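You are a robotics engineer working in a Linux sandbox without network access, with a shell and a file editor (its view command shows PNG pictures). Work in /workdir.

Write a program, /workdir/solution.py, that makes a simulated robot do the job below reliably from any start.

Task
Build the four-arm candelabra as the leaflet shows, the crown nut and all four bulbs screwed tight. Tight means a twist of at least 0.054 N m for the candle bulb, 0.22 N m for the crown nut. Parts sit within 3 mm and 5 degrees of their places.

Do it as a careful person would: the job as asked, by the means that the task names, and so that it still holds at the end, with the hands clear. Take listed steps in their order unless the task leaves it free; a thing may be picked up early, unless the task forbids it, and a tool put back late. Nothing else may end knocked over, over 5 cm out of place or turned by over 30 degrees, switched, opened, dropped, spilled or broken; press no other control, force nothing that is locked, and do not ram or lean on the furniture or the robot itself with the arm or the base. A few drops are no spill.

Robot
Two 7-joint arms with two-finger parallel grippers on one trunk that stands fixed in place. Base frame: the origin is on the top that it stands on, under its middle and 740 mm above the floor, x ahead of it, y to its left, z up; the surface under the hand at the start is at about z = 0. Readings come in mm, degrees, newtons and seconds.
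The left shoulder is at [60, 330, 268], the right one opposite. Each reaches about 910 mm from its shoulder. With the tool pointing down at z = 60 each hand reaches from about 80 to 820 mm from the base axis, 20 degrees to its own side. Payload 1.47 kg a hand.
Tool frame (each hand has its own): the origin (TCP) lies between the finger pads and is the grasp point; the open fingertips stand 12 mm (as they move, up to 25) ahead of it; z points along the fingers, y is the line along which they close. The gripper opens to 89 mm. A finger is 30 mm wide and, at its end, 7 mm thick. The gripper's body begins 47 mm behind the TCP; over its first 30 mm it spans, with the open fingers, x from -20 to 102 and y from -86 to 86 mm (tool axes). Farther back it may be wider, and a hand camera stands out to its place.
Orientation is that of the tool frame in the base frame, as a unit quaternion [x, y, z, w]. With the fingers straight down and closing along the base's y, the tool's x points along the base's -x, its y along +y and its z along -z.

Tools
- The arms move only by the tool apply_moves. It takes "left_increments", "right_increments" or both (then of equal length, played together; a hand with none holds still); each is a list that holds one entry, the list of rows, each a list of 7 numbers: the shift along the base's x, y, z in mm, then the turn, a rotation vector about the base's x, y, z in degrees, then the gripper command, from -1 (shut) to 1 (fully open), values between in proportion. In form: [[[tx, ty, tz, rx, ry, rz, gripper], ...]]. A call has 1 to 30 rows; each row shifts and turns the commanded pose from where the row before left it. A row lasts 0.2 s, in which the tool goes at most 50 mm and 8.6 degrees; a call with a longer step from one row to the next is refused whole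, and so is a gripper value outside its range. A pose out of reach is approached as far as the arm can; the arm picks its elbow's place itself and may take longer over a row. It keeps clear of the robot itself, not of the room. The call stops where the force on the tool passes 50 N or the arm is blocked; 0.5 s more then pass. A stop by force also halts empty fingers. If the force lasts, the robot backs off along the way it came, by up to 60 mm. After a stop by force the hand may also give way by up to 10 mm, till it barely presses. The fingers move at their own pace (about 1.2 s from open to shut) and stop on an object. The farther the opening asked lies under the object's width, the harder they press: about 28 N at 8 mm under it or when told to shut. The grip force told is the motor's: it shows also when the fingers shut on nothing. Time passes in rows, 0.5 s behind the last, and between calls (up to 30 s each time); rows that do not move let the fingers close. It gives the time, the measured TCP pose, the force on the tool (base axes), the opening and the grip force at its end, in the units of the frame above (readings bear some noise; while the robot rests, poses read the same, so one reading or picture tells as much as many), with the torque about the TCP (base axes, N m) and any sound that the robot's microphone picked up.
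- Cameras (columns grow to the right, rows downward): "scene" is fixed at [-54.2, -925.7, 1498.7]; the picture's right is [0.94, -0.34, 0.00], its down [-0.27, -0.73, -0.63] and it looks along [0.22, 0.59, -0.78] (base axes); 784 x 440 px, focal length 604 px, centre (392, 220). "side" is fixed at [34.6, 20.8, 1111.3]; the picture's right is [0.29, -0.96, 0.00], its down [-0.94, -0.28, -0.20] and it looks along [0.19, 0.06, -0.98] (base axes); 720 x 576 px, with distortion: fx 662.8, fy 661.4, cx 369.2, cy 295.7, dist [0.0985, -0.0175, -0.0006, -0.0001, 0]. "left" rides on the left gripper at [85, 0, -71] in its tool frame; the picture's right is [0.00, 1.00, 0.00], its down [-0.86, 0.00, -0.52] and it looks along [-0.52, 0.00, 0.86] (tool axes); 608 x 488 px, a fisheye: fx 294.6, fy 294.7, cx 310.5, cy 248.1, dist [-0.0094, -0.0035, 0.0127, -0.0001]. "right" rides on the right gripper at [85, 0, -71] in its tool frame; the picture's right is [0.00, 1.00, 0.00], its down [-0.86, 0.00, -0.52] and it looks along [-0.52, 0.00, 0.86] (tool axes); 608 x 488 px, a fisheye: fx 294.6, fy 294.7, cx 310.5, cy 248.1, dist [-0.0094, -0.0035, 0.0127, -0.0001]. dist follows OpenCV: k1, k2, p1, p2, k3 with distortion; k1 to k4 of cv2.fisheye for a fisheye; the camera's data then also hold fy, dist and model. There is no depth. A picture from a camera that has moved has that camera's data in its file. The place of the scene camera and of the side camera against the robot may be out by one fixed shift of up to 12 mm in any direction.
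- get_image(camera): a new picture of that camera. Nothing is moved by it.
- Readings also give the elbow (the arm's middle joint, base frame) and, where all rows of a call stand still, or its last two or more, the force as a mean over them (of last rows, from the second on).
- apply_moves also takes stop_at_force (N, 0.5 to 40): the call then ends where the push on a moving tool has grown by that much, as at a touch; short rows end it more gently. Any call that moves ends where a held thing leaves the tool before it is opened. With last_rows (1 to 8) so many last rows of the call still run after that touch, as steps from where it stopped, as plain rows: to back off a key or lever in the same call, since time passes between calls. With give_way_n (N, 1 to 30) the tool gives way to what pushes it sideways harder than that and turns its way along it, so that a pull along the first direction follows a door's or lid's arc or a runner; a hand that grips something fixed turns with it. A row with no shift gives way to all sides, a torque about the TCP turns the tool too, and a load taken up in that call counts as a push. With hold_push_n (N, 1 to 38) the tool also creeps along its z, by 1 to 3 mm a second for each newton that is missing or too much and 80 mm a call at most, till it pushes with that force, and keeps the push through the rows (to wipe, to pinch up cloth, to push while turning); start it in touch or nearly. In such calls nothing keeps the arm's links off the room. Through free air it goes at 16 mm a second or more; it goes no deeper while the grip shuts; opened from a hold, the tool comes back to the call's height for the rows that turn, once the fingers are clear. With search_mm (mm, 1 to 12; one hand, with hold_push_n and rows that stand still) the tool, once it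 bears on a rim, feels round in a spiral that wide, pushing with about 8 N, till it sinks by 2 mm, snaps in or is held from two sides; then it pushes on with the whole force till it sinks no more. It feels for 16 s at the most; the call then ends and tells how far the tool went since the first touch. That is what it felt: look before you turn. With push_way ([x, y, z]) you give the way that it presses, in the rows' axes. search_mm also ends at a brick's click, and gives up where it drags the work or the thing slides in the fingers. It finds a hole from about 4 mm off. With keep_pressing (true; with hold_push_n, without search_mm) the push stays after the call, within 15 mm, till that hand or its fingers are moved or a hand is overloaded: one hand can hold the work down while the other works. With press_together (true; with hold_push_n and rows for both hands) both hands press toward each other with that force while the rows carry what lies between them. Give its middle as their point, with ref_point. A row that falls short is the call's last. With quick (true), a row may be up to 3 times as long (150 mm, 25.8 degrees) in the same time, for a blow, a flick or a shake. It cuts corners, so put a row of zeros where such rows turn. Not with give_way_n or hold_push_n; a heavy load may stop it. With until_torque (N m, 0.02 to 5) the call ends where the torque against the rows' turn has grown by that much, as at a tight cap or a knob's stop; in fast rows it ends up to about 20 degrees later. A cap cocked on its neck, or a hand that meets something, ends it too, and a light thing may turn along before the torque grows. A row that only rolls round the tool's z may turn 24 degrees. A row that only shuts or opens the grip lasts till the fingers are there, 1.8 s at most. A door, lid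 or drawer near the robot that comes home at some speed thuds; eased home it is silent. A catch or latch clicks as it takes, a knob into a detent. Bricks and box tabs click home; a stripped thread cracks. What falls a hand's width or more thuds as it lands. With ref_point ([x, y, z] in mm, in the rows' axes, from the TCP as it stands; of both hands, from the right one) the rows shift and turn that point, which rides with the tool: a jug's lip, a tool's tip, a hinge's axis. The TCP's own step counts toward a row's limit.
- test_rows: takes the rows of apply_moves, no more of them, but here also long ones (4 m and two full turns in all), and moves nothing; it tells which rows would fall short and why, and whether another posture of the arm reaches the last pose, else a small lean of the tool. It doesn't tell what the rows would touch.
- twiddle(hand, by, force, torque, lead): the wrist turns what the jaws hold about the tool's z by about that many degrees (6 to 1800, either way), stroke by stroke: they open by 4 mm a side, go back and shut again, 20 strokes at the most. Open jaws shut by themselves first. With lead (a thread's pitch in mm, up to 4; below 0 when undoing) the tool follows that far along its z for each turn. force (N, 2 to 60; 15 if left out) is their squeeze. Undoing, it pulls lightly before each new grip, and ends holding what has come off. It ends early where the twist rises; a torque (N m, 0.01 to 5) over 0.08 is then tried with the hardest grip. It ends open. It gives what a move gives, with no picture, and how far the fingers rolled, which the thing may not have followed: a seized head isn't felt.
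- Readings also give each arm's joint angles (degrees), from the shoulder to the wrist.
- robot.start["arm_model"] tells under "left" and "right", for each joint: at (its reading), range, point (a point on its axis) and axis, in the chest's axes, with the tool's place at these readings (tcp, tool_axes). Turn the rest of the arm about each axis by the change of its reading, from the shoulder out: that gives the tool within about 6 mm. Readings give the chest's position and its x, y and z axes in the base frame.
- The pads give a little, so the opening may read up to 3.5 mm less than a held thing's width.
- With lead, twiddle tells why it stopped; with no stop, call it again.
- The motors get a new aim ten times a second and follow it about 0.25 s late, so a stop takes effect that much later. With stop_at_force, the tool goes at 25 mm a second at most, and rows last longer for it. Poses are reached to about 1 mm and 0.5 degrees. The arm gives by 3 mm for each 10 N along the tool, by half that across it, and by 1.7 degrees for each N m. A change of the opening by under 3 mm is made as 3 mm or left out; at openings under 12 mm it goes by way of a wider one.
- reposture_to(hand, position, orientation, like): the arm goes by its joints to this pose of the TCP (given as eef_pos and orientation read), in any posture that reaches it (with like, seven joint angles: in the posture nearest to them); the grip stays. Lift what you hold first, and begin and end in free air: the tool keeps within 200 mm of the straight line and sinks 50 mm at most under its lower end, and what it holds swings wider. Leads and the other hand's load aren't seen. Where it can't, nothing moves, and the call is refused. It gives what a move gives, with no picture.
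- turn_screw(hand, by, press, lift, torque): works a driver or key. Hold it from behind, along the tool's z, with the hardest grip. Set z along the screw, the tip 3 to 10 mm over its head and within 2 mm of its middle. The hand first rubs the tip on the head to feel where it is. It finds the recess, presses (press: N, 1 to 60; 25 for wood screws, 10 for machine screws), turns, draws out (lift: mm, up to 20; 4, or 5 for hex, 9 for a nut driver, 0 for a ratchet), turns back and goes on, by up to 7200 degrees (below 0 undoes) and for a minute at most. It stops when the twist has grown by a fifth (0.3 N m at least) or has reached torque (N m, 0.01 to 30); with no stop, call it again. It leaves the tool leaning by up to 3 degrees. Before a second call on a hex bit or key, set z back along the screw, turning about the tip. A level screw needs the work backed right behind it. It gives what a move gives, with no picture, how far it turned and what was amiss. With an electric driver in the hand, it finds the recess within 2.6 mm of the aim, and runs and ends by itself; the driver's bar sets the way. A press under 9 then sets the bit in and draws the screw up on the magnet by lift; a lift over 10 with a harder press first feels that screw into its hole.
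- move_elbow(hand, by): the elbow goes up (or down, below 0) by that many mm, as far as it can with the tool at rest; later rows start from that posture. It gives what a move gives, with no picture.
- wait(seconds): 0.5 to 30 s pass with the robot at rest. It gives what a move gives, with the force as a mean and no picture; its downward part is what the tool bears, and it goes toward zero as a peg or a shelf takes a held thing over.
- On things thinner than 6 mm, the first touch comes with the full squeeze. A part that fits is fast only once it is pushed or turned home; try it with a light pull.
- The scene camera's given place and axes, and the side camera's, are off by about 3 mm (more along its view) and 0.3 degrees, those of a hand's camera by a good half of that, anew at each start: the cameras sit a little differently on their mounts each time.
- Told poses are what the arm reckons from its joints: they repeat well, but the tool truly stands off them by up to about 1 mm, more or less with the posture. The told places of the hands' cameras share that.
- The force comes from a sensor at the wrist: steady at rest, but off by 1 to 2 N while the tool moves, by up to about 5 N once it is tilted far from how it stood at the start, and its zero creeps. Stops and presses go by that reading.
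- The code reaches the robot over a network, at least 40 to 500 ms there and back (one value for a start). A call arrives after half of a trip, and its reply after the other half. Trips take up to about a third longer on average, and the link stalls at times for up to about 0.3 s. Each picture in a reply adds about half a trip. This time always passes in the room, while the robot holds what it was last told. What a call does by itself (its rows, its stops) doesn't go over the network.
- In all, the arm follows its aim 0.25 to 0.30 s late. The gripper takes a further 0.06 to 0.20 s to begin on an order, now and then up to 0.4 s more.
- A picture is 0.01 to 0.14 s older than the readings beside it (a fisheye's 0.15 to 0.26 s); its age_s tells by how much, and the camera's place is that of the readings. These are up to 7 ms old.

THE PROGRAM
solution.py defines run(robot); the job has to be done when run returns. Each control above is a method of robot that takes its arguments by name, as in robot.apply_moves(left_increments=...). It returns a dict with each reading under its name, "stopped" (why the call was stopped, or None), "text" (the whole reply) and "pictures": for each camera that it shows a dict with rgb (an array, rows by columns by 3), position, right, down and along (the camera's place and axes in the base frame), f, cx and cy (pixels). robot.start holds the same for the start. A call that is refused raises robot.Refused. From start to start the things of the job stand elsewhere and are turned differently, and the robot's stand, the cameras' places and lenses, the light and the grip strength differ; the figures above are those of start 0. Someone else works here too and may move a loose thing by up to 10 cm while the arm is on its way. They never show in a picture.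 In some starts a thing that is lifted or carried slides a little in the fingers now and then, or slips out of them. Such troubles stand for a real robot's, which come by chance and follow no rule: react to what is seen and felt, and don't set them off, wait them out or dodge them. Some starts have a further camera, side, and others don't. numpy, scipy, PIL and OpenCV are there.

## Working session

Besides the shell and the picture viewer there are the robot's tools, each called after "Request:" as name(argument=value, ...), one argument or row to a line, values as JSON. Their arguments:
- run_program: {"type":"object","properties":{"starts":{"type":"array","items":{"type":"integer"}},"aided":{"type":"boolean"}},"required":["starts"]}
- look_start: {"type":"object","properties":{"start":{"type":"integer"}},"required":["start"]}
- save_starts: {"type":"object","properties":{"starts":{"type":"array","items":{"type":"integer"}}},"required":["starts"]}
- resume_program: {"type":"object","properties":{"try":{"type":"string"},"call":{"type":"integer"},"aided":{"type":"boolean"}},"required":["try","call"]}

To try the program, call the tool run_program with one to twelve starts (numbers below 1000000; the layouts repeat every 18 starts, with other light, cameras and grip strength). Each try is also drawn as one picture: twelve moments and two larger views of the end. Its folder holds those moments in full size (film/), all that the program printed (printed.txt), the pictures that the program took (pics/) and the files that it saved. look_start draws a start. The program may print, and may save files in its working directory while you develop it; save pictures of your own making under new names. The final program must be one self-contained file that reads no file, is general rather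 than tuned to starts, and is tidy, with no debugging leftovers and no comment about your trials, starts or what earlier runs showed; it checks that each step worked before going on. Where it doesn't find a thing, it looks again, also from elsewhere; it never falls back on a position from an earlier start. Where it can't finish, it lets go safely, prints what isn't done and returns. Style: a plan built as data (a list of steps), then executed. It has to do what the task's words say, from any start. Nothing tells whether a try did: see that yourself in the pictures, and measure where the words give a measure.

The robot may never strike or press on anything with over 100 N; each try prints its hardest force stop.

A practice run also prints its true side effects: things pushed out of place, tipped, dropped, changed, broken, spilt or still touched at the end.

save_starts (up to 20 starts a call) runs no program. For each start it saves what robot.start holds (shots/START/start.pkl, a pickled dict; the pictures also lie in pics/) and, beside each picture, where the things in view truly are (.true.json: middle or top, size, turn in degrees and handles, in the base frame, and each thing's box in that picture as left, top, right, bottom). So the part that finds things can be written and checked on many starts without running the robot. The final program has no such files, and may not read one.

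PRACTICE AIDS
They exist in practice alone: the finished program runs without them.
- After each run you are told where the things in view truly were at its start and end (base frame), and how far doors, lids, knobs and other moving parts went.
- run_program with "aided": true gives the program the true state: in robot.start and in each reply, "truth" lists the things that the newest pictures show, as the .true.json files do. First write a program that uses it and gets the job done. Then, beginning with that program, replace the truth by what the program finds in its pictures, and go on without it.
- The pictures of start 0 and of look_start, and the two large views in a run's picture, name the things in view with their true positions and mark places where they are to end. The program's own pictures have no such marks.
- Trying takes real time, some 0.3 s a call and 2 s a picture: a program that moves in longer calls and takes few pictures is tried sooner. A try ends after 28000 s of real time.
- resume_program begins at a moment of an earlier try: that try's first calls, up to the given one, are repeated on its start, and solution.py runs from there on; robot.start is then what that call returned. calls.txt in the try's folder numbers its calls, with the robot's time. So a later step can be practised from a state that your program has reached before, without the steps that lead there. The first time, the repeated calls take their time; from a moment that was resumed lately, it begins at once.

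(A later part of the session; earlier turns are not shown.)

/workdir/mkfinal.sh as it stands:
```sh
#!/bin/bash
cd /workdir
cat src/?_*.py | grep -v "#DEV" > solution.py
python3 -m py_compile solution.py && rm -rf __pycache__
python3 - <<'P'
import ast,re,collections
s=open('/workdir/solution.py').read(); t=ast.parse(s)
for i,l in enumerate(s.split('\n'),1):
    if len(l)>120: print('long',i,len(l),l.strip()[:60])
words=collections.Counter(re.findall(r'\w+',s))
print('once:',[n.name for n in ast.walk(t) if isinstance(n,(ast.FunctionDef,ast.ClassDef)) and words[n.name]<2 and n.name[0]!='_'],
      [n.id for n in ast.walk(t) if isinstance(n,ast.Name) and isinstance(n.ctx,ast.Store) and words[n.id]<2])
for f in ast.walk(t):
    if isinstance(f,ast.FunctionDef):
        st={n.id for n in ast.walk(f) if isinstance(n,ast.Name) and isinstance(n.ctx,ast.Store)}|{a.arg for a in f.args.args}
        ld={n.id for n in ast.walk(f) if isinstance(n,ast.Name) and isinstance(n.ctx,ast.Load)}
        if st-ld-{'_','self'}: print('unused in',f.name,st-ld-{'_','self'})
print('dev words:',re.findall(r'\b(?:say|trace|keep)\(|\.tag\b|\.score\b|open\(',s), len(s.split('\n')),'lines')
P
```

Request:
run_program(
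  starts=[850487,365699,330126,908808,250788,291663,770796,495410,934810,517474,661256,974038],
)

```text
start 850487: the program ran to its end; ended at 2137 s after 1040 calls; force stops 0; side effects: none; picture: runs/055_start850487/film.png
truly, at the start (base frame, mm): candelabra stand middle [309.0, 9.0, 55.0], turned -30.0 degrees; candelabra arm middle [398.0, 414.0, 54.0], turned -175.0 degrees; enamel drip cup middle [177.0, 432.0, 7.0], turned -86.0 degrees; candle sleeve middle [323.0, -220.0, 19.0], turned -94.0 degrees; candelabra arm middle [404.0, 354.0, 54.0], turned -175.0 degrees; enamel drip cup middle [175.0, 278.0, 7.0], turned -80.0 degrees; candle sleeve middle [274.0, -275.0, 19.0], turned -73.0 degrees; candelabra arm middle [409.0, 295.0, 54.0], turned -175.0 degrees; enamel drip cup middle [323.0, 154.0, 7.0], turned -107.0 degrees; candle sleeve middle [236.0, -335.0, 19.0], turned -86.0 degrees; candelabra arm middle [415.0, 235.0, 54.0], turned -175.0 degrees; enamel drip cup middle [164.0, 130.0, 7.0], turned -102.0 degrees; candle sleeve middle [229.0, -406.0, 19.0], turned -53.0 degrees; candle bulb middle [465.0, -158.0, 51.0], turned 70.0 degrees; candle bulb middle [444.0, -215.0, 51.0], turned 70.0 degrees; candle bulb middle [423.0, -271.0, 51.0], turned 70.0 degrees
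truly, at the end (base frame, mm): candelabra stand middle [310.0, 9.0, 55.0], turned -30.0 degrees; candelabra arm middle [343.0, 68.0, 104.0], turned 60.0 degrees; enamel drip cup middle [215.0, 63.0, 111.0], turned -141.0 degrees; candle sleeve middle [215.0, 63.0, 127.0], turned 162.0 degrees; candelabra arm middle [369.0, -25.0, 104.0], turned -30.0 degrees; enamel drip cup middle [255.0, -85.0, 111.0], turned -85.0 degrees; candle sleeve middle [404.0, -45.0, 127.0], turned 33.0 degrees; candelabra arm middle [250.0, 43.0, 104.0], turned 150.0 degrees; enamel drip cup middle [364.0, 104.0, 111.0], turned -61.0 degrees; candle sleeve middle [255.0, -85.0, 127.0], turned -42.0 degrees; candelabra arm middle [275.0, -51.0, 104.0], turned -120.0 degrees; enamel drip cup middle [405.0, -45.0, 111.0], turned 124.0 degrees; candle sleeve middle [364.0, 104.0, 127.0], turned 144.0 degrees; candle bulb middle [364.0, 104.0, 173.0], turned 24.0 degrees; candle bulb middle [215.0, 63.0, 172.0], turned -95.0 degrees; candle bulb middle [255.0, -85.0, 172.0], turned 25.0 degrees
set on sleeve 3: the sleeve is not where it was
The candelabra is built.

start 365699: the program ran to its end; ended at 2088 s after 963 calls; force stops 0; side effects: none; picture: runs/055_start365699/film.png
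truly, at the start (base frame, mm): candelabra stand middle [358.0, 116.0, 55.0], turned -23.0 degrees; candelabra arm middle [418.0, 529.0, 54.0], turned 170.0 degrees; enamel drip cup middle [126.0, 446.0, 7.0], turned -109.0 degrees; candle sleeve middle [233.0, -62.0, 19.0], turned -60.0 degrees; candelabra arm middle [407.0, 470.0, 54.0], turned 170.0 degrees; enamel drip cup middle [232.0, 441.0, 7.0], turned -106.0 degrees; candle sleeve middle [362.0, -88.0, 19.0], turned -117.0 degrees; candelabra arm middle [396.0, 411.0, 54.0], turned 170.0 degrees; enamel drip cup middle [152.0, 227.0, 7.0], turned -58.0 degrees; candle sleeve middle [311.0, -195.0, 19.0], turned -112.0 degrees; candelabra arm middle [385.0, 352.0, 54.0], turned 170.0 degrees; enamel drip cup middle [265.0, 297.0, 7.0], turned -66.0 degrees; candle sleeve middle [294.0, -251.0, 19.0], turned -69.0 degrees; candle bulb middle [452.0, -105.0, 51.0], turned 92.0 degrees; candle bulb middle [454.0, -165.0, 51.0], turned 92.0 degrees; candle bulb middle [456.0, -225.0, 51.0], turned 92.0 degrees
truly, at the end (base frame, mm): candelabra stand middle [357.0, 116.0, 55.0], turned -22.0 degrees; candelabra arm middle [421.0, 90.0, 104.0], turned -23.0 degrees; enamel drip cup middle [316.0, 16.0, 111.0], turned -81.0 degrees; candle sleeve middle [458.0, 75.0, 127.0], turned -22.0 degrees; candelabra arm middle [383.0, 180.0, 104.0], turned 68.0 degrees; enamel drip cup middle [256.0, 158.0, 111.0], turned 157.0 degrees; candle sleeve middle [256.0, 158.0, 127.0], turned 101.0 degrees; candelabra arm middle [331.0, 53.0, 104.0], turned -112.0 degrees; enamel drip cup middle [398.0, 217.0, 111.0], turned -111.0 degrees; candle sleeve middle [398.0, 217.0, 127.0], turned 123.0 degrees; candelabra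 arm middle [294.0, 143.0, 104.0], turned 158.0 degrees; enamel drip cup middle [458.0, 74.0, 111.0], turned -118.0 degrees; candle sleeve middle [316.0, 16.0, 127.0], turned 179.0 degrees; candle bulb middle [316.0, 15.0, 172.0], turned 24.0 degrees; candle bulb middle [398.0, 218.0, 172.0], turned -93.0 degrees; candle bulb middle [256.0, 158.0, 173.0], turned -94.0 degrees
The candelabra is built.

start 330126: the program ran to its end; ended at 1799 s after 909 calls; force stops 0; side effects: none; picture: runs/055_start330126/film.png
truly, at the start (base frame, mm): candelabra stand middle [357.0, 87.0, 55.0], turned -67.0 degrees; candelabra arm middle [404.0, 420.0, 54.0], turned 169.0 degrees; enamel drip cup middle [146.0, 408.0, 7.0], turned -108.0 degrees; candle sleeve middle [376.0, -59.0, 19.0], turned -77.0 degrees; candelabra arm middle [393.0, 362.0, 54.0], turned 169.0 degrees; enamel drip cup middle [251.0, 457.0, 7.0], turned -111.0 degrees; candle sleeve middle [307.0, -84.0, 19.0], turned -119.0 degrees; candelabra arm middle [381.0, 303.0, 54.0], turned 169.0 degrees; enamel drip cup middle [242.0, 377.0, 7.0], turned -91.0 degrees; candle sleeve middle [394.0, -125.0, 19.0], turned -105.0 degrees; candelabra arm middle [370.0, 244.0, 54.0], turned 169.0 degrees; enamel drip cup middle [239.0, 233.0, 7.0], turned -110.0 degrees; candle sleeve middle [364.0, -278.0, 19.0], turned -102.0 degrees; candle bulb middle [459.0, -141.0, 51.0], turned 94.0 degrees; candle bulb middle [463.0, -200.0, 51.0], turned 94.0 degrees; candle bulb middle [467.0, -260.0, 51.0], turned 94.0 degrees
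truly, at the end (base frame, mm): candelabra stand middle [357.0, 87.0, 55.0], turned -67.0 degrees; candelabra arm middle [384.0, 24.0, 104.0], turned -67.0 degrees; enamel drip cup middle [400.0, -14.0, 111.0], turned 35.0 degrees; candle sleeve middle [314.0, 187.0, 127.0], turned -115.0 degrees; candelabra arm middle [330.0, 150.0, 104.0], turned 113.0 degrees; enamel drip cup middle [314.0, 187.0, 111.0], turned -102.0 degrees; candle sleeve middle [458.0, 129.0, 127.0], turned -36.0 degrees; candelabra arm middle [420.0, 114.0, 104.0], turned 23.0 degrees; enamel drip cup middle [257.0, 43.0, 111.0], turned 68.0 degrees; candle sleeve middle [258.0, 43.0, 127.0], turned -22.0 degrees; candelabra arm middle [294.0, 59.0, 104.0], turned -156.0 degrees; enamel drip cup middle [457.0, 129.0, 111.0], turned 168.0 degrees; candle sleeve middle [400.0, -14.0, 127.0], turned -169.0 degrees; candle bulb middle [400.0, -14.0, 172.0], turned 12.0 degrees; candle bulb middle [257.0, 43.0, 172.0], turned 26.0 degrees; candle bulb middle [458.0, 129.0, 173.0], turned -4.0 degrees
The candelabra is built.

start 908808: the program ran to its end; ended at 2111 s after 1072 calls; force stops 0; side effects: none; picture: runs/055_start908808/film.png
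truly, at the start (base frame, mm): candelabra stand middle [357.0, 87.0, 55.0], turned -67.0 degrees; candelabra arm middle [404.0, 420.0, 54.0], turned 169.0 degrees; enamel drip cup middle [146.0, 408.0, 7.0], turned -108.0 degrees; candle sleeve middle [376.0, -59.0, 19.0], turned -77.0 degrees; candelabra arm middle [393.0, 362.0, 54.0], turned 169.0 degrees; enamel drip cup middle [251.0, 457.0, 7.0], turned -111.0 degrees; candle sleeve middle [307.0, -84.0, 19.0], turned -119.0 degrees; candelabra arm middle [381.0, 303.0, 54.0], turned 169.0 degrees; enamel drip cup middle [242.0, 377.0, 7.0], turned -91.0 degrees; candle sleeve middle [394.0, -125.0, 19.0], turned -105.0 degrees; candelabra arm middle [370.0, 244.0, 54.0], turned 169.0 degrees; enamel drip cup middle [239.0, 233.0, 7.0], turned -110.0 degrees; candle sleeve middle [364.0, -278.0, 19.0], turned -102.0 degrees; candle bulb middle [459.0, -141.0, 51.0], turned 94.0 degrees; candle bulb middle [463.0, -200.0, 51.0], turned 94.0 degrees; candle bulb middle [467.0, -260.0, 51.0], turned 94.0 degrees
truly, at the end (base frame, mm): candelabra stand middle [357.0, 87.0, 55.0], turned -67.0 degrees; candelabra arm middle [385.0, 24.0, 104.0], turned -66.0 degrees; enamel drip cup middle [257.0, 44.0, 111.0], turned -1.0 degrees; candle sleeve middle [257.0, 43.0, 127.0], turned -129.0 degrees; candelabra arm middle [330.0, 150.0, 104.0], turned 113.0 degrees; enamel drip cup middle [457.0, 129.0, 111.0], turned -28.0 degrees; candle sleeve middle [457.0, 130.0, 127.0], turned 143.0 degrees; candelabra arm middle [420.0, 114.0, 104.0], turned 23.0 degrees; enamel drip cup middle [314.0, 186.0, 111.0], turned -142.0 degrees; candle sleeve middle [314.0, 187.0, 127.0], turned -22.0 degrees; candelabra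 arm middle [294.0, 60.0, 104.0], turned -157.0 degrees; enamel drip cup middle [402.0, -13.0, 111.0], turned 138.0 degrees; candle sleeve middle [402.0, -14.0, 127.0], turned -168.0 degrees; candle bulb middle [401.0, -13.0, 172.0], turned 11.0 degrees; candle bulb middle [458.0, 130.0, 172.0], turned -18.0 degrees; candle bulb middle [257.0, 44.0, 173.0], turned -19.0 degrees
set on drip cup 4: the drip cup slipped out of the fingers
The candelabra is built.

start 250788: the program ran to its end; ended at 1773 s after 915 calls; force stops 0; side effects: none; picture: runs/055_start250788/film.png
truly, at the start (base frame, mm): candelabra stand middle [307.0, -8.0, 55.0], turned -55.0 degrees; candelabra arm middle [366.0, 369.0, 54.0], turned -178.0 degrees; enamel drip cup middle [234.0, 456.0, 7.0], turned -65.0 degrees; candle sleeve middle [264.0, -188.0, 19.0], turned -99.0 degrees; candelabra arm middle [368.0, 309.0, 54.0], turned -178.0 degrees; enamel drip cup middle [197.0, 340.0, 7.0], turned -110.0 degrees; candle sleeve middle [301.0, -267.0, 19.0], turned -104.0 degrees; candelabra arm middle [371.0, 249.0, 54.0], turned -178.0 degrees; enamel drip cup middle [143.0, 203.0, 7.0], turned -58.0 degrees; candle sleeve middle [347.0, -322.0, 19.0], turned -74.0 degrees; candelabra arm middle [374.0, 189.0, 54.0], turned -178.0 degrees; enamel drip cup middle [226.0, 177.0, 7.0], turned -83.0 degrees; candle sleeve middle [292.0, -375.0, 19.0], turned -90.0 degrees; candle bulb middle [440.0, -175.0, 51.0], turned 90.0 degrees; candle bulb middle [440.0, -235.0, 51.0], turned 90.0 degrees; candle bulb middle [439.0, -295.0, 51.0], turned 90.0 degrees
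truly, at the end (base frame, mm): candelabra stand middle [308.0, -8.0, 55.0], turned -55.0 degrees; candelabra arm middle [268.0, 48.0, 104.0], turned 126.0 degrees; enamel drip cup middle [244.0, 80.0, 111.0], turned -29.0 degrees; candle sleeve middle [220.0, -72.0, 127.0], turned 100.0 degrees; candelabra arm middle [348.0, -64.0, 104.0], turned -54.0 degrees; enamel drip cup middle [372.0, -97.0, 111.0], turned 75.0 degrees; candle sleeve middle [371.0, -97.0, 127.0], turned 126.0 degrees; candelabra arm middle [364.0, 32.0, 104.0], turned 35.0 degrees; enamel drip cup middle [220.0, -73.0, 111.0], turned -22.0 degrees; candle sleeve middle [396.0, 55.0, 127.0], turned 81.0 degrees; candelabra arm middle [252.0, -48.0, 104.0], turned -144.0 degrees; enamel drip cup middle [397.0, 55.0, 111.0], turned -91.0 degrees; candle sleeve middle [244.0, 80.0, 127.0], turned 170.0 degrees; candle bulb middle [244.0, 81.0, 172.0], turned -9.0 degrees; candle bulb middle [220.0, -72.0, 172.0], turned -114.0 degrees; candle bulb middle [371.0, -97.0, 173.0], turned 156.0 degrees
The candelabra is built.

start 291663: the program ran to its end; ended at 1918 s after 922 calls; force stops 0; side effects: none; picture: runs/055_start291663/film.png
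truly, at the start (base frame, mm): candelabra stand middle [322.0, 23.0, 55.0], turned -49.0 degrees; candelabra arm middle [339.0, 391.0, 54.0], turned -173.0 degrees; enamel drip cup middle [76.0, 451.0, 7.0], turned -113.0 degrees; candle sleeve middle [268.0, -126.0, 19.0], turned -73.0 degrees; candelabra arm middle [346.0, 332.0, 54.0], turned -173.0 degrees; enamel drip cup middle [222.0, 419.0, 7.0], turned -74.0 degrees; candle sleeve middle [214.0, -168.0, 19.0], turned -96.0 degrees; candelabra arm middle [353.0, 272.0, 54.0], turned -173.0 degrees; enamel drip cup middle [96.0, 227.0, 7.0], turned -120.0 degrees; candle sleeve middle [253.0, -288.0, 19.0], turned -84.0 degrees; candelabra arm middle [360.0, 213.0, 54.0], turned -173.0 degrees; enamel drip cup middle [184.0, 210.0, 7.0], turned -99.0 degrees; candle sleeve middle [240.0, -366.0, 19.0], turned -95.0 degrees; candle bulb middle [354.0, -146.0, 51.0], turned 92.0 degrees; candle bulb middle [356.0, -206.0, 51.0], turned 92.0 degrees; candle bulb middle [359.0, -266.0, 51.0], turned 92.0 degrees
truly, at the end (base frame, mm): candelabra stand middle [322.0, 23.0, 55.0], turned -49.0 degrees; candelabra arm middle [367.0, -28.0, 104.0], turned -48.0 degrees; enamel drip cup middle [240.0, -49.0, 111.0], turned -27.0 degrees; candle sleeve middle [395.0, -58.0, 127.0], turned -165.0 degrees; candelabra arm middle [276.0, 75.0, 104.0], turned 131.0 degrees; enamel drip cup middle [249.0, 105.0, 111.0], turned -122.0 degrees; candle sleeve middle [403.0, 95.0, 127.0], turned -100.0 degrees; candelabra arm middle [270.0, -22.0, 104.0], turned -138.0 degrees; enamel drip cup middle [394.0, -58.0, 111.0], turned 146.0 degrees; candle sleeve middle [241.0, -49.0, 127.0], turned -43.0 degrees; candelabra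 arm middle [373.0, 69.0, 104.0], turned 41.0 degrees; enamel drip cup middle [404.0, 95.0, 111.0], turned -147.0 degrees; candle sleeve middle [249.0, 105.0, 127.0], turned -8.0 degrees; candle bulb middle [240.0, -49.0, 172.0], turned 28.0 degrees; candle bulb middle [394.0, -58.0, 173.0], turned 14.0 degrees; candle bulb middle [249.0, 105.0, 172.0], turned -1.0 degrees
The candelabra is built.

start 770796: the program ran to its end; ended at 2101 s after 1061 calls; force stops 0; side effects: none; picture: runs/055_start770796/film.png
truly, at the start (base frame, mm): candelabra stand middle [327.0, 80.0, 55.0], turned -72.0 degrees; candelabra arm middle [408.0, 494.0, 54.0], turned 169.0 degrees; enamel drip cup middle [209.0, 514.0, 7.0], turned -101.0 degrees; candle sleeve middle [470.0, 32.0, 19.0], turned -80.0 degrees; candelabra arm middle [396.0, 435.0, 54.0], turned 169.0 degrees; enamel drip cup middle [153.0, 408.0, 7.0], turned -115.0 degrees; candle sleeve middle [340.0, -88.0, 19.0], turned -114.0 degrees; candelabra arm middle [385.0, 377.0, 54.0], turned 169.0 degrees; enamel drip cup middle [140.0, 229.0, 7.0], turned -115.0 degrees; candle sleeve middle [331.0, -194.0, 19.0], turned -91.0 degrees; candelabra arm middle [373.0, 318.0, 54.0], turned 169.0 degrees; enamel drip cup middle [315.0, 218.0, 7.0], turned -85.0 degrees; candle sleeve middle [239.0, -206.0, 19.0], turned -80.0 degrees; candle bulb middle [448.0, -119.0, 51.0], turned 79.0 degrees; candle bulb middle [437.0, -178.0, 51.0], turned 79.0 degrees; candle bulb middle [426.0, -237.0, 51.0], turned 79.0 degrees
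truly, at the end (base frame, mm): candelabra stand middle [327.0, 79.0, 55.0], turned -72.0 degrees; candelabra arm middle [348.0, 14.0, 104.0], turned -72.0 degrees; enamel drip cup middle [294.0, 183.0, 111.0], turned -8.0 degrees; candle sleeve middle [294.0, 183.0, 127.0], turned -60.0 degrees; candelabra arm middle [393.0, 100.0, 104.0], turned 17.0 degrees; enamel drip cup middle [361.0, -25.0, 111.0], turned 96.0 degrees; candle sleeve middle [432.0, 112.0, 127.0], turned 99.0 degrees; candelabra arm middle [262.0, 58.0, 104.0], turned -161.0 degrees; enamel drip cup middle [224.0, 44.0, 111.0], turned -37.0 degrees; candle sleeve middle [224.0, 45.0, 127.0], turned 168.0 degrees; candelabra arm middle [306.0, 145.0, 104.0], turned 108.0 degrees; enamel drip cup middle [432.0, 112.0, 111.0], turned -98.0 degrees; candle sleeve middle [361.0, -25.0, 127.0], turned 163.0 degrees; candle bulb middle [361.0, -25.0, 172.0], turned 157.0 degrees; candle bulb middle [294.0, 183.0, 172.0], turned 23.0 degrees; candle bulb middle [224.0, 45.0, 172.0], turned 37.0 degrees
set on the crown nut: the crown nut is not where it was
The candelabra is built.

start 495410: the program ran to its end; ended at 2028 s after 1031 calls; force stops 0; side effects: none; picture: runs/055_start495410/film.png
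truly, at the start (base frame, mm): candelabra stand middle [379.0, 181.0, 55.0], turned -115.0 degrees; candelabra arm middle [712.0, 446.0, 54.0], turned 132.0 degrees; enamel drip cup middle [502.0, 594.0, 7.0], turned -170.0 degrees; candle sleeve middle [242.0, 96.0, 19.0], turned -169.0 degrees; candelabra arm middle [667.0, 406.0, 54.0], turned 132.0 degrees; enamel drip cup middle [440.0, 478.0, 7.0], turned -139.0 degrees; candle sleeve middle [187.0, 11.0, 19.0], turned -135.0 degrees; candelabra arm middle [623.0, 366.0, 54.0], turned 132.0 degrees; enamel drip cup middle [376.0, 439.0, 7.0], turned -150.0 degrees; candle sleeve middle [103.0, 53.0, 19.0], turned -127.0 degrees; candelabra arm middle [578.0, 326.0, 54.0], turned 132.0 degrees; enamel drip cup middle [428.0, 336.0, 7.0], turned -153.0 degrees; candle sleeve middle [78.0, -83.0, 19.0], turned -125.0 degrees; candle bulb middle [311.0, 8.0, 51.0], turned 61.0 degrees; candle bulb middle [282.0, -44.0, 51.0], turned 61.0 degrees; candle bulb middle [253.0, -97.0, 51.0], turned 61.0 degrees
truly, at the end (base frame, mm): candelabra stand middle [378.0, 181.0, 55.0], turned -115.0 degrees; candelabra arm middle [407.0, 243.0, 104.0], turned 65.0 degrees; enamel drip cup middle [332.0, 83.0, 111.0], turned 20.0 degrees; candle sleeve middle [477.0, 134.0, 127.0], turned -119.0 degrees; candelabra arm middle [440.0, 152.0, 104.0], turned -25.0 degrees; enamel drip cup middle [280.0, 227.0, 111.0], turned -134.0 degrees; candle sleeve middle [332.0, 83.0, 127.0], turned -56.0 degrees; candelabra arm middle [349.0, 119.0, 104.0], turned -115.0 degrees; enamel drip cup middle [425.0, 279.0, 111.0], turned -145.0 degrees; candle sleeve middle [425.0, 280.0, 127.0], turned 75.0 degrees; candelabra arm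 middle [316.0, 210.0, 104.0], turned 155.0 degrees; enamel drip cup middle [477.0, 134.0, 111.0], turned -43.0 degrees; candle sleeve middle [280.0, 227.0, 127.0], turned 121.0 degrees; candle bulb middle [332.0, 82.0, 173.0], turned -40.0 degrees; candle bulb middle [477.0, 134.0, 173.0], turned -73.0 degrees; candle bulb middle [280.0, 227.0, 172.0], turned 96.0 degrees
set in arm 1: the arm has moved between the fingers
The candelabra is built.

start 934810: the program ran to its end; ended at 2714 s after 1650 calls; force stops 0; side effects: none; picture: runs/055_start934810/film.png
truly, at the start (base frame, mm): candelabra stand middle [290.0, 8.0, 55.0], turned -23.0 degrees; candelabra arm middle [323.0, 453.0, 54.0], turned -170.0 degrees; enamel drip cup middle [116.0, 450.0, 7.0], turned -70.0 degrees; candle sleeve middle [225.0, -174.0, 19.0], turned -85.0 degrees; candelabra arm middle [333.0, 394.0, 54.0], turned -170.0 degrees; enamel drip cup middle [200.0, 380.0, 7.0], turned -89.0 degrees; candle sleeve middle [274.0, -143.0, 19.0], turned -61.0 degrees; candelabra arm middle [343.0, 334.0, 54.0], turned -170.0 degrees; enamel drip cup middle [119.0, 179.0, 7.0], turned -70.0 degrees; candle sleeve middle [225.0, -279.0, 19.0], turned -72.0 degrees; candelabra arm middle [354.0, 275.0, 54.0], turned -170.0 degrees; enamel drip cup middle [197.0, 260.0, 7.0], turned -100.0 degrees; candle sleeve middle [223.0, -230.0, 19.0], turned -87.0 degrees; candle bulb middle [370.0, -185.0, 51.0], turned 85.0 degrees; candle bulb middle [364.0, -245.0, 51.0], turned 85.0 degrees; candle bulb middle [359.0, -305.0, 51.0], turned 85.0 degrees
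truly, at the end (base frame, mm): candelabra stand middle [290.0, 8.0, 55.0], turned -23.0 degrees; candelabra arm middle [263.0, -56.0, 104.0], turned -113.0 degrees; enamel drip cup middle [248.0, -93.0, 111.0], turned 105.0 degrees; candle sleeve middle [332.0, 108.0, 127.0], turned 14.0 degrees; candelabra arm middle [317.0, 71.0, 104.0], turned 67.0 degrees; enamel drip cup middle [189.0, 50.0, 111.0], turned -111.0 degrees; candle sleeve middle [248.0, -93.0, 127.0], turned 171.0 degrees; candelabra arm middle [226.0, 34.0, 104.0], turned 157.0 degrees; enamel drip cup middle [390.0, -35.0, 111.0], turned 72.0 degrees; candle sleeve middle [390.0, -35.0, 127.0], turned -27.0 degrees; candelabra arm middle [353.0, -19.0, 104.0], turned -23.0 degrees; enamel drip cup middle [333.0, 108.0, 111.0], turned -138.0 degrees; candle sleeve middle [189.0, 50.0, 127.0], turned 69.0 degrees; candle bulb middle [248.0, -93.0, 172.0], turned 33.0 degrees; candle bulb middle [332.0, 108.0, 173.0], turned -88.0 degrees; candle bulb middle [391.0, -35.0, 173.0], turned 151.0 degrees
set in arm 4: the arm slipped out of the fingers
set in arm 4: the arm had to be laid down for a better hold
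set in arm 4: the arm had to be laid down for a better hold
set on drip cup 4: the drip cup slipped out of the fingers
set on drip cup 4: the drip cup had to be laid down for a better hold
set on drip cup 4: the drip cup had to be laid down for a better hold
The candelabra is built.

start 517474: the program ran to its end; ended at 1757 s after 904 calls; force stops 0; side effects: none; picture: runs/055_start517474/film.png
truly, at the start (base frame, mm): candelabra stand middle [376.0, 67.0, 55.0], turned -43.0 degrees; candelabra arm middle [372.0, 528.0, 54.0], turned -179.0 degrees; enamel drip cup middle [122.0, 478.0, 7.0], turned -64.0 degrees; candle sleeve middle [312.0, -88.0, 19.0], turned -112.0 degrees; candelabra arm middle [373.0, 468.0, 54.0], turned -179.0 degrees; enamel drip cup middle [162.0, 339.0, 7.0], turned -79.0 degrees; candle sleeve middle [239.0, -96.0, 19.0], turned -64.0 degrees; candelabra arm middle [373.0, 408.0, 54.0], turned -179.0 degrees; enamel drip cup middle [248.0, 394.0, 7.0], turned -80.0 degrees; candle sleeve middle [307.0, -207.0, 19.0], turned -116.0 degrees; candelabra arm middle [374.0, 348.0, 54.0], turned -179.0 degrees; enamel drip cup middle [176.0, 210.0, 7.0], turned -105.0 degrees; candle sleeve middle [339.0, -308.0, 19.0], turned -88.0 degrees; candle bulb middle [450.0, -103.0, 51.0], turned 82.0 degrees; candle bulb middle [441.0, -162.0, 51.0], turned 82.0 degrees; candle bulb middle [433.0, -222.0, 51.0], turned 82.0 degrees
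truly, at the end (base frame, mm): candelabra stand middle [376.0, 67.0, 55.0], turned -43.0 degrees; candelabra arm middle [426.0, 20.0, 104.0], turned -43.0 degrees; enamel drip cup middle [296.0, 141.0, 111.0], turned -47.0 degrees; candle sleeve middle [449.0, 146.0, 127.0], turned -109.0 degrees; candelabra arm middle [325.0, 113.0, 104.0], turned 137.0 degrees; enamel drip cup middle [302.0, -14.0, 111.0], turned -2.0 degrees; candle sleeve middle [456.0, -7.0, 127.0], turned -44.0 degrees; candelabra arm middle [422.0, 117.0, 104.0], turned 47.0 degrees; enamel drip cup middle [456.0, -7.0, 111.0], turned 144.0 degrees; candle sleeve middle [302.0, -14.0, 127.0], turned 96.0 degrees; candelabra arm middle [329.0, 16.0, 104.0], turned -133.0 degrees; enamel drip cup middle [449.0, 147.0, 111.0], turned -148.0 degrees; candle sleeve middle [296.0, 140.0, 127.0], turned 170.0 degrees; candle bulb middle [296.0, 140.0, 172.0], turned -6.0 degrees; candle bulb middle [302.0, -14.0, 173.0], turned 159.0 degrees; candle bulb middle [450.0, 147.0, 172.0], turned 115.0 degrees
The candelabra is built.

start 661256: the program ran to its end; ended at 1911 s after 893 calls; force stops 0; side effects: none; picture: runs/055_start661256/film.png
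truly, at the start (base frame, mm): candelabra stand middle [343.0, 72.0, 55.0], turned -19.0 degrees; candelabra arm middle [414.0, 443.0, 54.0], turned -179.0 degrees; enamel drip cup middle [151.0, 388.0, 7.0], turned -128.0 degrees; candle sleeve middle [311.0, -69.0, 19.0], turned -114.0 degrees; candelabra arm middle [416.0, 383.0, 54.0], turned -179.0 degrees; enamel drip cup middle [239.0, 420.0, 7.0], turned -109.0 degrees; candle sleeve middle [296.0, -171.0, 19.0], turned -84.0 degrees; candelabra arm middle [417.0, 323.0, 54.0], turned -179.0 degrees; enamel drip cup middle [184.0, 307.0, 7.0], turned -91.0 degrees; candle sleeve middle [306.0, -224.0, 19.0], turned -125.0 degrees; candelabra arm middle [418.0, 263.0, 54.0], turned -179.0 degrees; enamel drip cup middle [135.0, 169.0, 7.0], turned -86.0 degrees; candle sleeve middle [232.0, -316.0, 19.0], turned -76.0 degrees; candle bulb middle [405.0, -112.0, 51.0], turned 102.0 degrees; candle bulb middle [417.0, -170.0, 51.0], turned 102.0 degrees; candle bulb middle [430.0, -229.0, 51.0], turned 102.0 degrees
truly, at the end (base frame, mm): candelabra stand middle [343.0, 72.0, 55.0], turned -19.0 degrees; candelabra arm middle [278.0, 94.0, 104.0], turned 161.0 degrees; enamel drip cup middle [308.0, -31.0, 111.0], turned -73.0 degrees; candle sleeve middle [379.0, 175.0, 127.0], turned -163.0 degrees; candelabra arm middle [321.0, 7.0, 104.0], turned -109.0 degrees; enamel drip cup middle [378.0, 175.0, 111.0], turned -178.0 degrees; candle sleeve middle [308.0, -31.0, 127.0], turned 152.0 degrees; candelabra arm middle [408.0, 50.0, 104.0], turned -19.0 degrees; enamel drip cup middle [239.0, 107.0, 111.0], turned -80.0 degrees; candle sleeve middle [446.0, 37.0, 127.0], turned -52.0 degrees; candelabra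 arm middle [365.0, 137.0, 104.0], turned 71.0 degrees; enamel drip cup middle [446.0, 37.0, 111.0], turned -150.0 degrees; candle sleeve middle [240.0, 106.0, 127.0], turned -34.0 degrees; candle bulb middle [446.0, 37.0, 172.0], turned 8.0 degrees; candle bulb middle [308.0, -31.0, 172.0], turned 8.0 degrees; candle bulb middle [378.0, 175.0, 173.0], turned -112.0 degrees
The candelabra is built.

start 974038: the program ran to its end; ended at 1912 s after 1066 calls; force stops 0; side effects: none; picture: runs/055_start974038/film.png
truly, at the start (base frame, mm): candelabra stand middle [259.0, 12.0, 55.0], turned -21.0 degrees; candelabra arm middle [355.0, 397.0, 54.0], turned 172.0 degrees; enamel drip cup middle [114.0, 485.0, 7.0], turned -118.0 degrees; candle sleeve middle [220.0, -131.0, 19.0], turned -121.0 degrees; candelabra arm middle [347.0, 337.0, 54.0], turned 172.0 degrees; enamel drip cup middle [161.0, 361.0, 7.0], turned -85.0 degrees; candle sleeve middle [269.0, -150.0, 19.0], turned -90.0 degrees; candelabra arm middle [339.0, 278.0, 54.0], turned 172.0 degrees; enamel drip cup middle [129.0, 221.0, 7.0], turned -92.0 degrees; candle sleeve middle [151.0, -230.0, 19.0], turned -58.0 degrees; candelabra arm middle [330.0, 218.0, 54.0], turned 172.0 degrees; enamel drip cup middle [210.0, 199.0, 7.0], turned -83.0 degrees; candle sleeve middle [320.0, -300.0, 19.0], turned -115.0 degrees; candle bulb middle [410.0, -124.0, 51.0], turned 94.0 degrees; candle bulb middle [414.0, -184.0, 51.0], turned 94.0 degrees; candle bulb middle [418.0, -244.0, 51.0], turned 94.0 degrees
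truly, at the end (base frame, mm): candelabra stand middle [259.0, 11.0, 55.0], turned -21.0 degrees; candelabra arm middle [324.0, -13.0, 104.0], turned -21.0 degrees; enamel drip cup middle [299.0, 113.0, 111.0], turned -137.0 degrees; candle sleeve middle [362.0, -28.0, 127.0], turned -111.0 degrees; candelabra arm middle [195.0, 35.0, 104.0], turned 159.0 degrees; enamel drip cup middle [221.0, -91.0, 111.0], turned -136.0 degrees; candle sleeve middle [299.0, 113.0, 127.0], turned -7.0 degrees; candelabra arm middle [284.0, 75.0, 104.0], turned 69.0 degrees; enamel drip cup middle [157.0, 49.0, 111.0], turned -22.0 degrees; candle sleeve middle [221.0, -91.0, 127.0], turned 56.0 degrees; candelabra arm middle [235.0, -53.0, 104.0], turned -111.0 degrees; enamel drip cup middle [362.0, -28.0, 111.0], turned -103.0 degrees; candle sleeve middle [157.0, 50.0, 127.0], turned 30.0 degrees; candle bulb middle [221.0, -91.0, 172.0], turned 28.0 degrees; candle bulb middle [361.0, -28.0, 173.0], turned 163.0 degrees; candle bulb middle [299.0, 113.0, 173.0], turned 29.0 degrees
set on drip cup 2: the drip cup is not where it was
The candelabra is built.
```

```bash
cd /workdir && ./mkfinal.sh; wc -l solution.py; md5sum solution.py; grep -n "DEV\|open(\|imwrite\|pickle" solution.py | head
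```

```text
once: ['run'] []
dev words: [] 1832 lines
1831 solution.py
fec3d71b8dc66170fcb76f76694e3fd7  solution.py
```

```bash
cd /workdir && ls runs | tail -30; grep -h "FIRMED\|TWIDDLED" runs/055_start*/log.txt | cut -c1-170 | head -80
```

```text
046_start51469
046_start585280
046_start589320
046_start70209
046_start713039
046_start898532
046_start976355
047_start51469
047_start585280
047_start898532
047_start976355
048_start898532
049_start898532
050_start898532
051_start898532
052_start898532
053_start898532
054_start898532
055_start250788
055_start291663
055_start330126
055_start365699
055_start495410
055_start517474
055_start661256
055_start770796
055_start850487
055_start908808
055_start934810
055_start974038
   TWIDDLED 131.1 None 900.0
   TWIDDLED 127.8 None 910.0
   TWIDDLED 127.6 the twist at the wrist rose to the torque asked for 144.0
   TWIDDLED 127.6 the twist at the wrist rose to the torque asked for 0.0
   TWIDDLED 186.9 None 715.0
   FIRMED 82.07 [ 0.1  0.2 57.8] 0.0 stopped in row 17 (right hand): the torque grew by the amount asked; the commanded pose is now the measured one
   FIRMED 0.02 [ 0.3  0.5 58.5] 0.0 stopped in row 3 (right hand): the torque grew by the amount asked; the commanded pose is now the measured one
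   TWIDDLED 188.8 None 716.0
   FIRMED 79.74 [ 0.3  0.4 55.9] 0.0 stopped in row 13 (right hand): the torque grew by the amount asked; the commanded pose is now the measured one
   FIRMED 0.2 [-1.   0.9 57.1] 0.02 stopped in row 3 (right hand): the torque grew by the amount asked; the commanded pose is now the measured one
   TWIDDLED 187.7 None 713.0
   FIRMED 78.43 [ 0.3  1.  57.4] 0.03 stopped in row 10 (right hand): the torque grew by the amount asked; the commanded pose is now the measured one
   FIRMED 0.34 [-0.5  0.8 57.9] 0.01 stopped in row 3 (right hand): the torque grew by the amount asked; the commanded pose is now the measured one
   TWIDDLED 186.3 None 722.0
   FIRMED 81.04 [ 0.1  0.2 58.3] 0.0 stopped in row 15 (right hand): the torque grew by the amount asked; the commanded pose is now the measured one
   FIRMED 0.22 [ 0.3  0.2 58.5] -0.02 stopped in row 3 (right hand): the torque grew by the amount asked; the commanded pose is now the measured one
   TWIDDLED 132.3 None 900.0
   TWIDDLED 129.3 None 900.0
   TWIDDLED 128.6 the twist at the wrist rose to the torque asked for 146.0
   TWIDDLED 128.5 the twist at the wrist rose to the torque asked for 1.0
   TWIDDLED 188.6 None 716.0
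   FIRMED 79.65 [ 0.5  0.3 59.3] 0.04 stopped in row 12 (right hand): the torque grew by the amount asked; the commanded pose is now the measured one
   FIRMED 0.26 [ 0.   0.2 59.5] 0.0 stopped in row 3 (right hand): the torque grew by the amount asked; the commanded pose is now the measured one
   TWIDDLED 188.8 None 713.0
   FIRMED 78.24 [ 0.3  0.6 57.3] 0.01 stopped in row 10 (right hand): the torque grew by the amount asked; the commanded pose is now the measured one
   FIRMED -0.01 [-0.1  0.7 58.2] -0.01 stopped in row 3 (right hand): the torque grew by the amount asked; the commanded pose is now the measured one
   TWIDDLED 189.8 None 709.0
   FIRMED 82.59 [ 0.7  0.1 58.1] 0.02 stopped in row 17 (right hand): the torque grew by the amount asked; the commanded pose is now the measured one
   FIRMED 0.19 [ 0.4  0.4 58.7] -0.02 stopped in row 3 (right hand): the torque grew by the amount asked; the commanded pose is now the measured one
   TWIDDLED 190.4 None 709.0
   FIRMED 80.7 [ 0.7  0.6 57.8] 0.02 stopped in row 14 (right hand): the torque grew by the amount asked; the commanded pose is now the measured one
   FIRMED -0.04 [ 0.1  0.4 58.2] 0.0 stopped in row 2 (right hand): the torque grew by the amount asked; the commanded pose is now the measured one
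   TWIDDLED 132.2 None 910.0
   TWIDDLED 130.1 None 890.0
   TWIDDLED 129.7 the twist at the wrist rose to the torque asked for 122.0
   TWIDDLED 129.4 the twist at the wrist rose to the torque asked for 1.0
   TWIDDLED 187.6 None 719.0
   FIRMED 81.95 [ 0.4  0.1 58.2] 0.02 stopped in row 17 (right hand): the torque grew by the amount asked; the commanded pose is now the measured one
   FIRMED 0.06 [ 0.   0.4 58.1] 0.02 stopped in row 3 (right hand): the torque grew by the amount asked; the commanded pose is now the measured one
   TWIDDLED 186.9 None 724.0
   FIRMED 79.26 [-0.2 -0.1 57.1] 0.08 stopped in row 11 (right hand): the torque grew by the amount asked; the commanded pose is now the measured one
   FIRMED 0.14 [-0.3  0.5 57.7] 0.02 stopped in row 3 (right hand): the torque grew by the amount asked; the commanded pose is now the measured one
   TWIDDLED 187.4 None 725.0
   FIRMED 82.24 [ 0.7  0.7 58.6] 0.07 stopped in row 17 (right hand): the torque grew by the amount asked; the commanded pose is now the measured one
   FIRMED 0.2 [-0.2  0.4 58.6] 0.02 stopped in row 3 (right hand): the torque grew by the amount asked; the commanded pose is now the measured one
   TWIDDLED 189.2 None 756.0
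   FIRMED 79.55 [ 0.   0.3 57.5] 0.04 stopped in row 12 (right hand): the torque grew by the amount asked; the commanded pose is now the measured one
   FIRMED -0.18 [ 0.3 -0.2 58.9] 0.06 stopped in row 2 (right hand): the torque grew by the amount asked; the commanded pose is now the measured one
   TWIDDLED 134.0 None 537.0
   TWIDDLED 131.5 None 880.0
   TWIDDLED 130.2 the twist at the wrist rose to the torque asked for 483.0
   TWIDDLED 130.2 the twist at the wrist rose to the torque asked for 1.0
   TWIDDLED 187.2 None 716.0
   FIRMED 79.15 [-0.   0.1 57.2] 0.04 stopped in row 11 (right hand): the torque grew by the amount asked; the commanded pose is now the measured one
   FIRMED 0.14 [ 0.3  0.6 57. ] 0.0 stopped in row 3 (right hand): the torque grew by the amount asked; the commanded pose is now the measured one
   TWIDDLED 190.5 None 538.0
   FIRMED inf [ 0.2  0.6 57.2] 0.01 None
   FIRMED inf [ 0.1  0.5 57.3] 0.02 None
   FIRMED 85.22 [ 0.   0.5 58. ] 0.06 stopped in row 23 (right hand): the torque grew by the amount asked; the commanded pose is now the measured one
   FIRMED 0.24 [ 0.4  0.5 58.4] 0.03 stopped in row 3 (right hand): the torque grew by the amount asked; the commanded pose is now the measured one
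   TWIDDLED 189.5 None 719.0
   FIRMED 79.97 [ 0.3 -0.2 57.8] 0.04 stopped in row 12 (left hand): the torque grew by the amount asked; the commanded pose is now the measured one
   FIRMED -0.07 [ 0.1  0.4 58.7] 0.03 stopped in row 2 (left hand): the torque grew by the amount asked; the commanded pose is now the measured one
   TWIDDLED 188.5 None 715.0
   FIRMED 79.53 [ 0.5  0.2 58.6] 0.04 stopped in row 12 (right hand): the torque grew by the amount asked; the commanded pose is now the measured one
   FIRMED -0.07 [-0.   0.3 58.9] 0.05 stopped in row 2 (right hand): the torque grew by the amount asked; the commanded pose is now the measured one
   TWIDDLED 132.4 None 950.0
   TWIDDLED 128.9 None 900.0
   TWIDDLED 128.4 the twist at the wrist rose to the torque asked for 54.0
   TWIDDLED 128.3 the twist at the wrist rose to the torque asked for 1.0
   TWIDDLED 188.6 None 720.0
   FIRMED inf [ 0.3  0.8 57.5] 0.1 None
   FIRMED 7.45 [-0.4  0.4 57.9] 0.0 stopped in row 17 (right hand): the torque grew by the amount asked; the commanded pose is now the measured one
   FIRMED 0.25 [ 0.4  0.6 58.1] 0.04 stopped in row 3 (right hand): the torque grew by the amount asked; the commanded pose is now the measured one
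   TWIDDLED 188.6 None 715.0
   FIRMED inf [ 0.   0.8 57. ] 0.12 None
   FIRMED 3.71 [-0.5  0.3 57.9] 0.07 stopped in row 9 (left hand): the torque grew by the amount asked; the commanded pose is now the measured one
   FIRMED -0.18 [ 0.5  0.2 58.3] 0.0 stopped in row 2 (left hand): the torque grew by the amount asked; the commanded pose is now the measured one
   TWIDDLED 187.5 None 715.0
   FIRMED 83.16 [-0.2  0.2 58. ] 0.02 stopped in row 19 (left hand): the torque grew by the amount asked; the commanded pose is now the measured one
```

```bash
cd /workdir/dev && cat e1.py; python3 e1.py 055 && echo OK && ls -la ../v/m.png v/m.png 2>/dev/null; cp ../solution.py final_056.py; cp -r ../src src_bak_056
```

```text
import sys,glob,cv2,numpy as np
ims=[]
for d in sorted(glob.glob(f'/workdir/runs/{sys.argv[1]}_start*')):
    F=sorted(glob.glob(d+'/pics/*.png'),key=lambda f:int(f.split('/')[-1].split('_')[0]))
    im=cv2.resize(cv2.imread(F[int(sys.argv[2]) if len(sys.argv)>2 else -1])[0:440,40:568],(420,350),interpolation=cv2.INTER_AREA)
    cv2.putText(im,d.split('start')[-1],(5,20),0,.7,(0,255,0),2); ims.append(im)
while len(ims)%4: ims.append(ims[0]*0)
cv2.imwrite('/workdir/v/m.png',np.vstack([np.hstack(ims[i:i+4]) for i in range(0,len(ims),4)])); print('written')
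written
OK
-rw-r--r-- 1 agent agent 2599832 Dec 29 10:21 ../v/m.png
```

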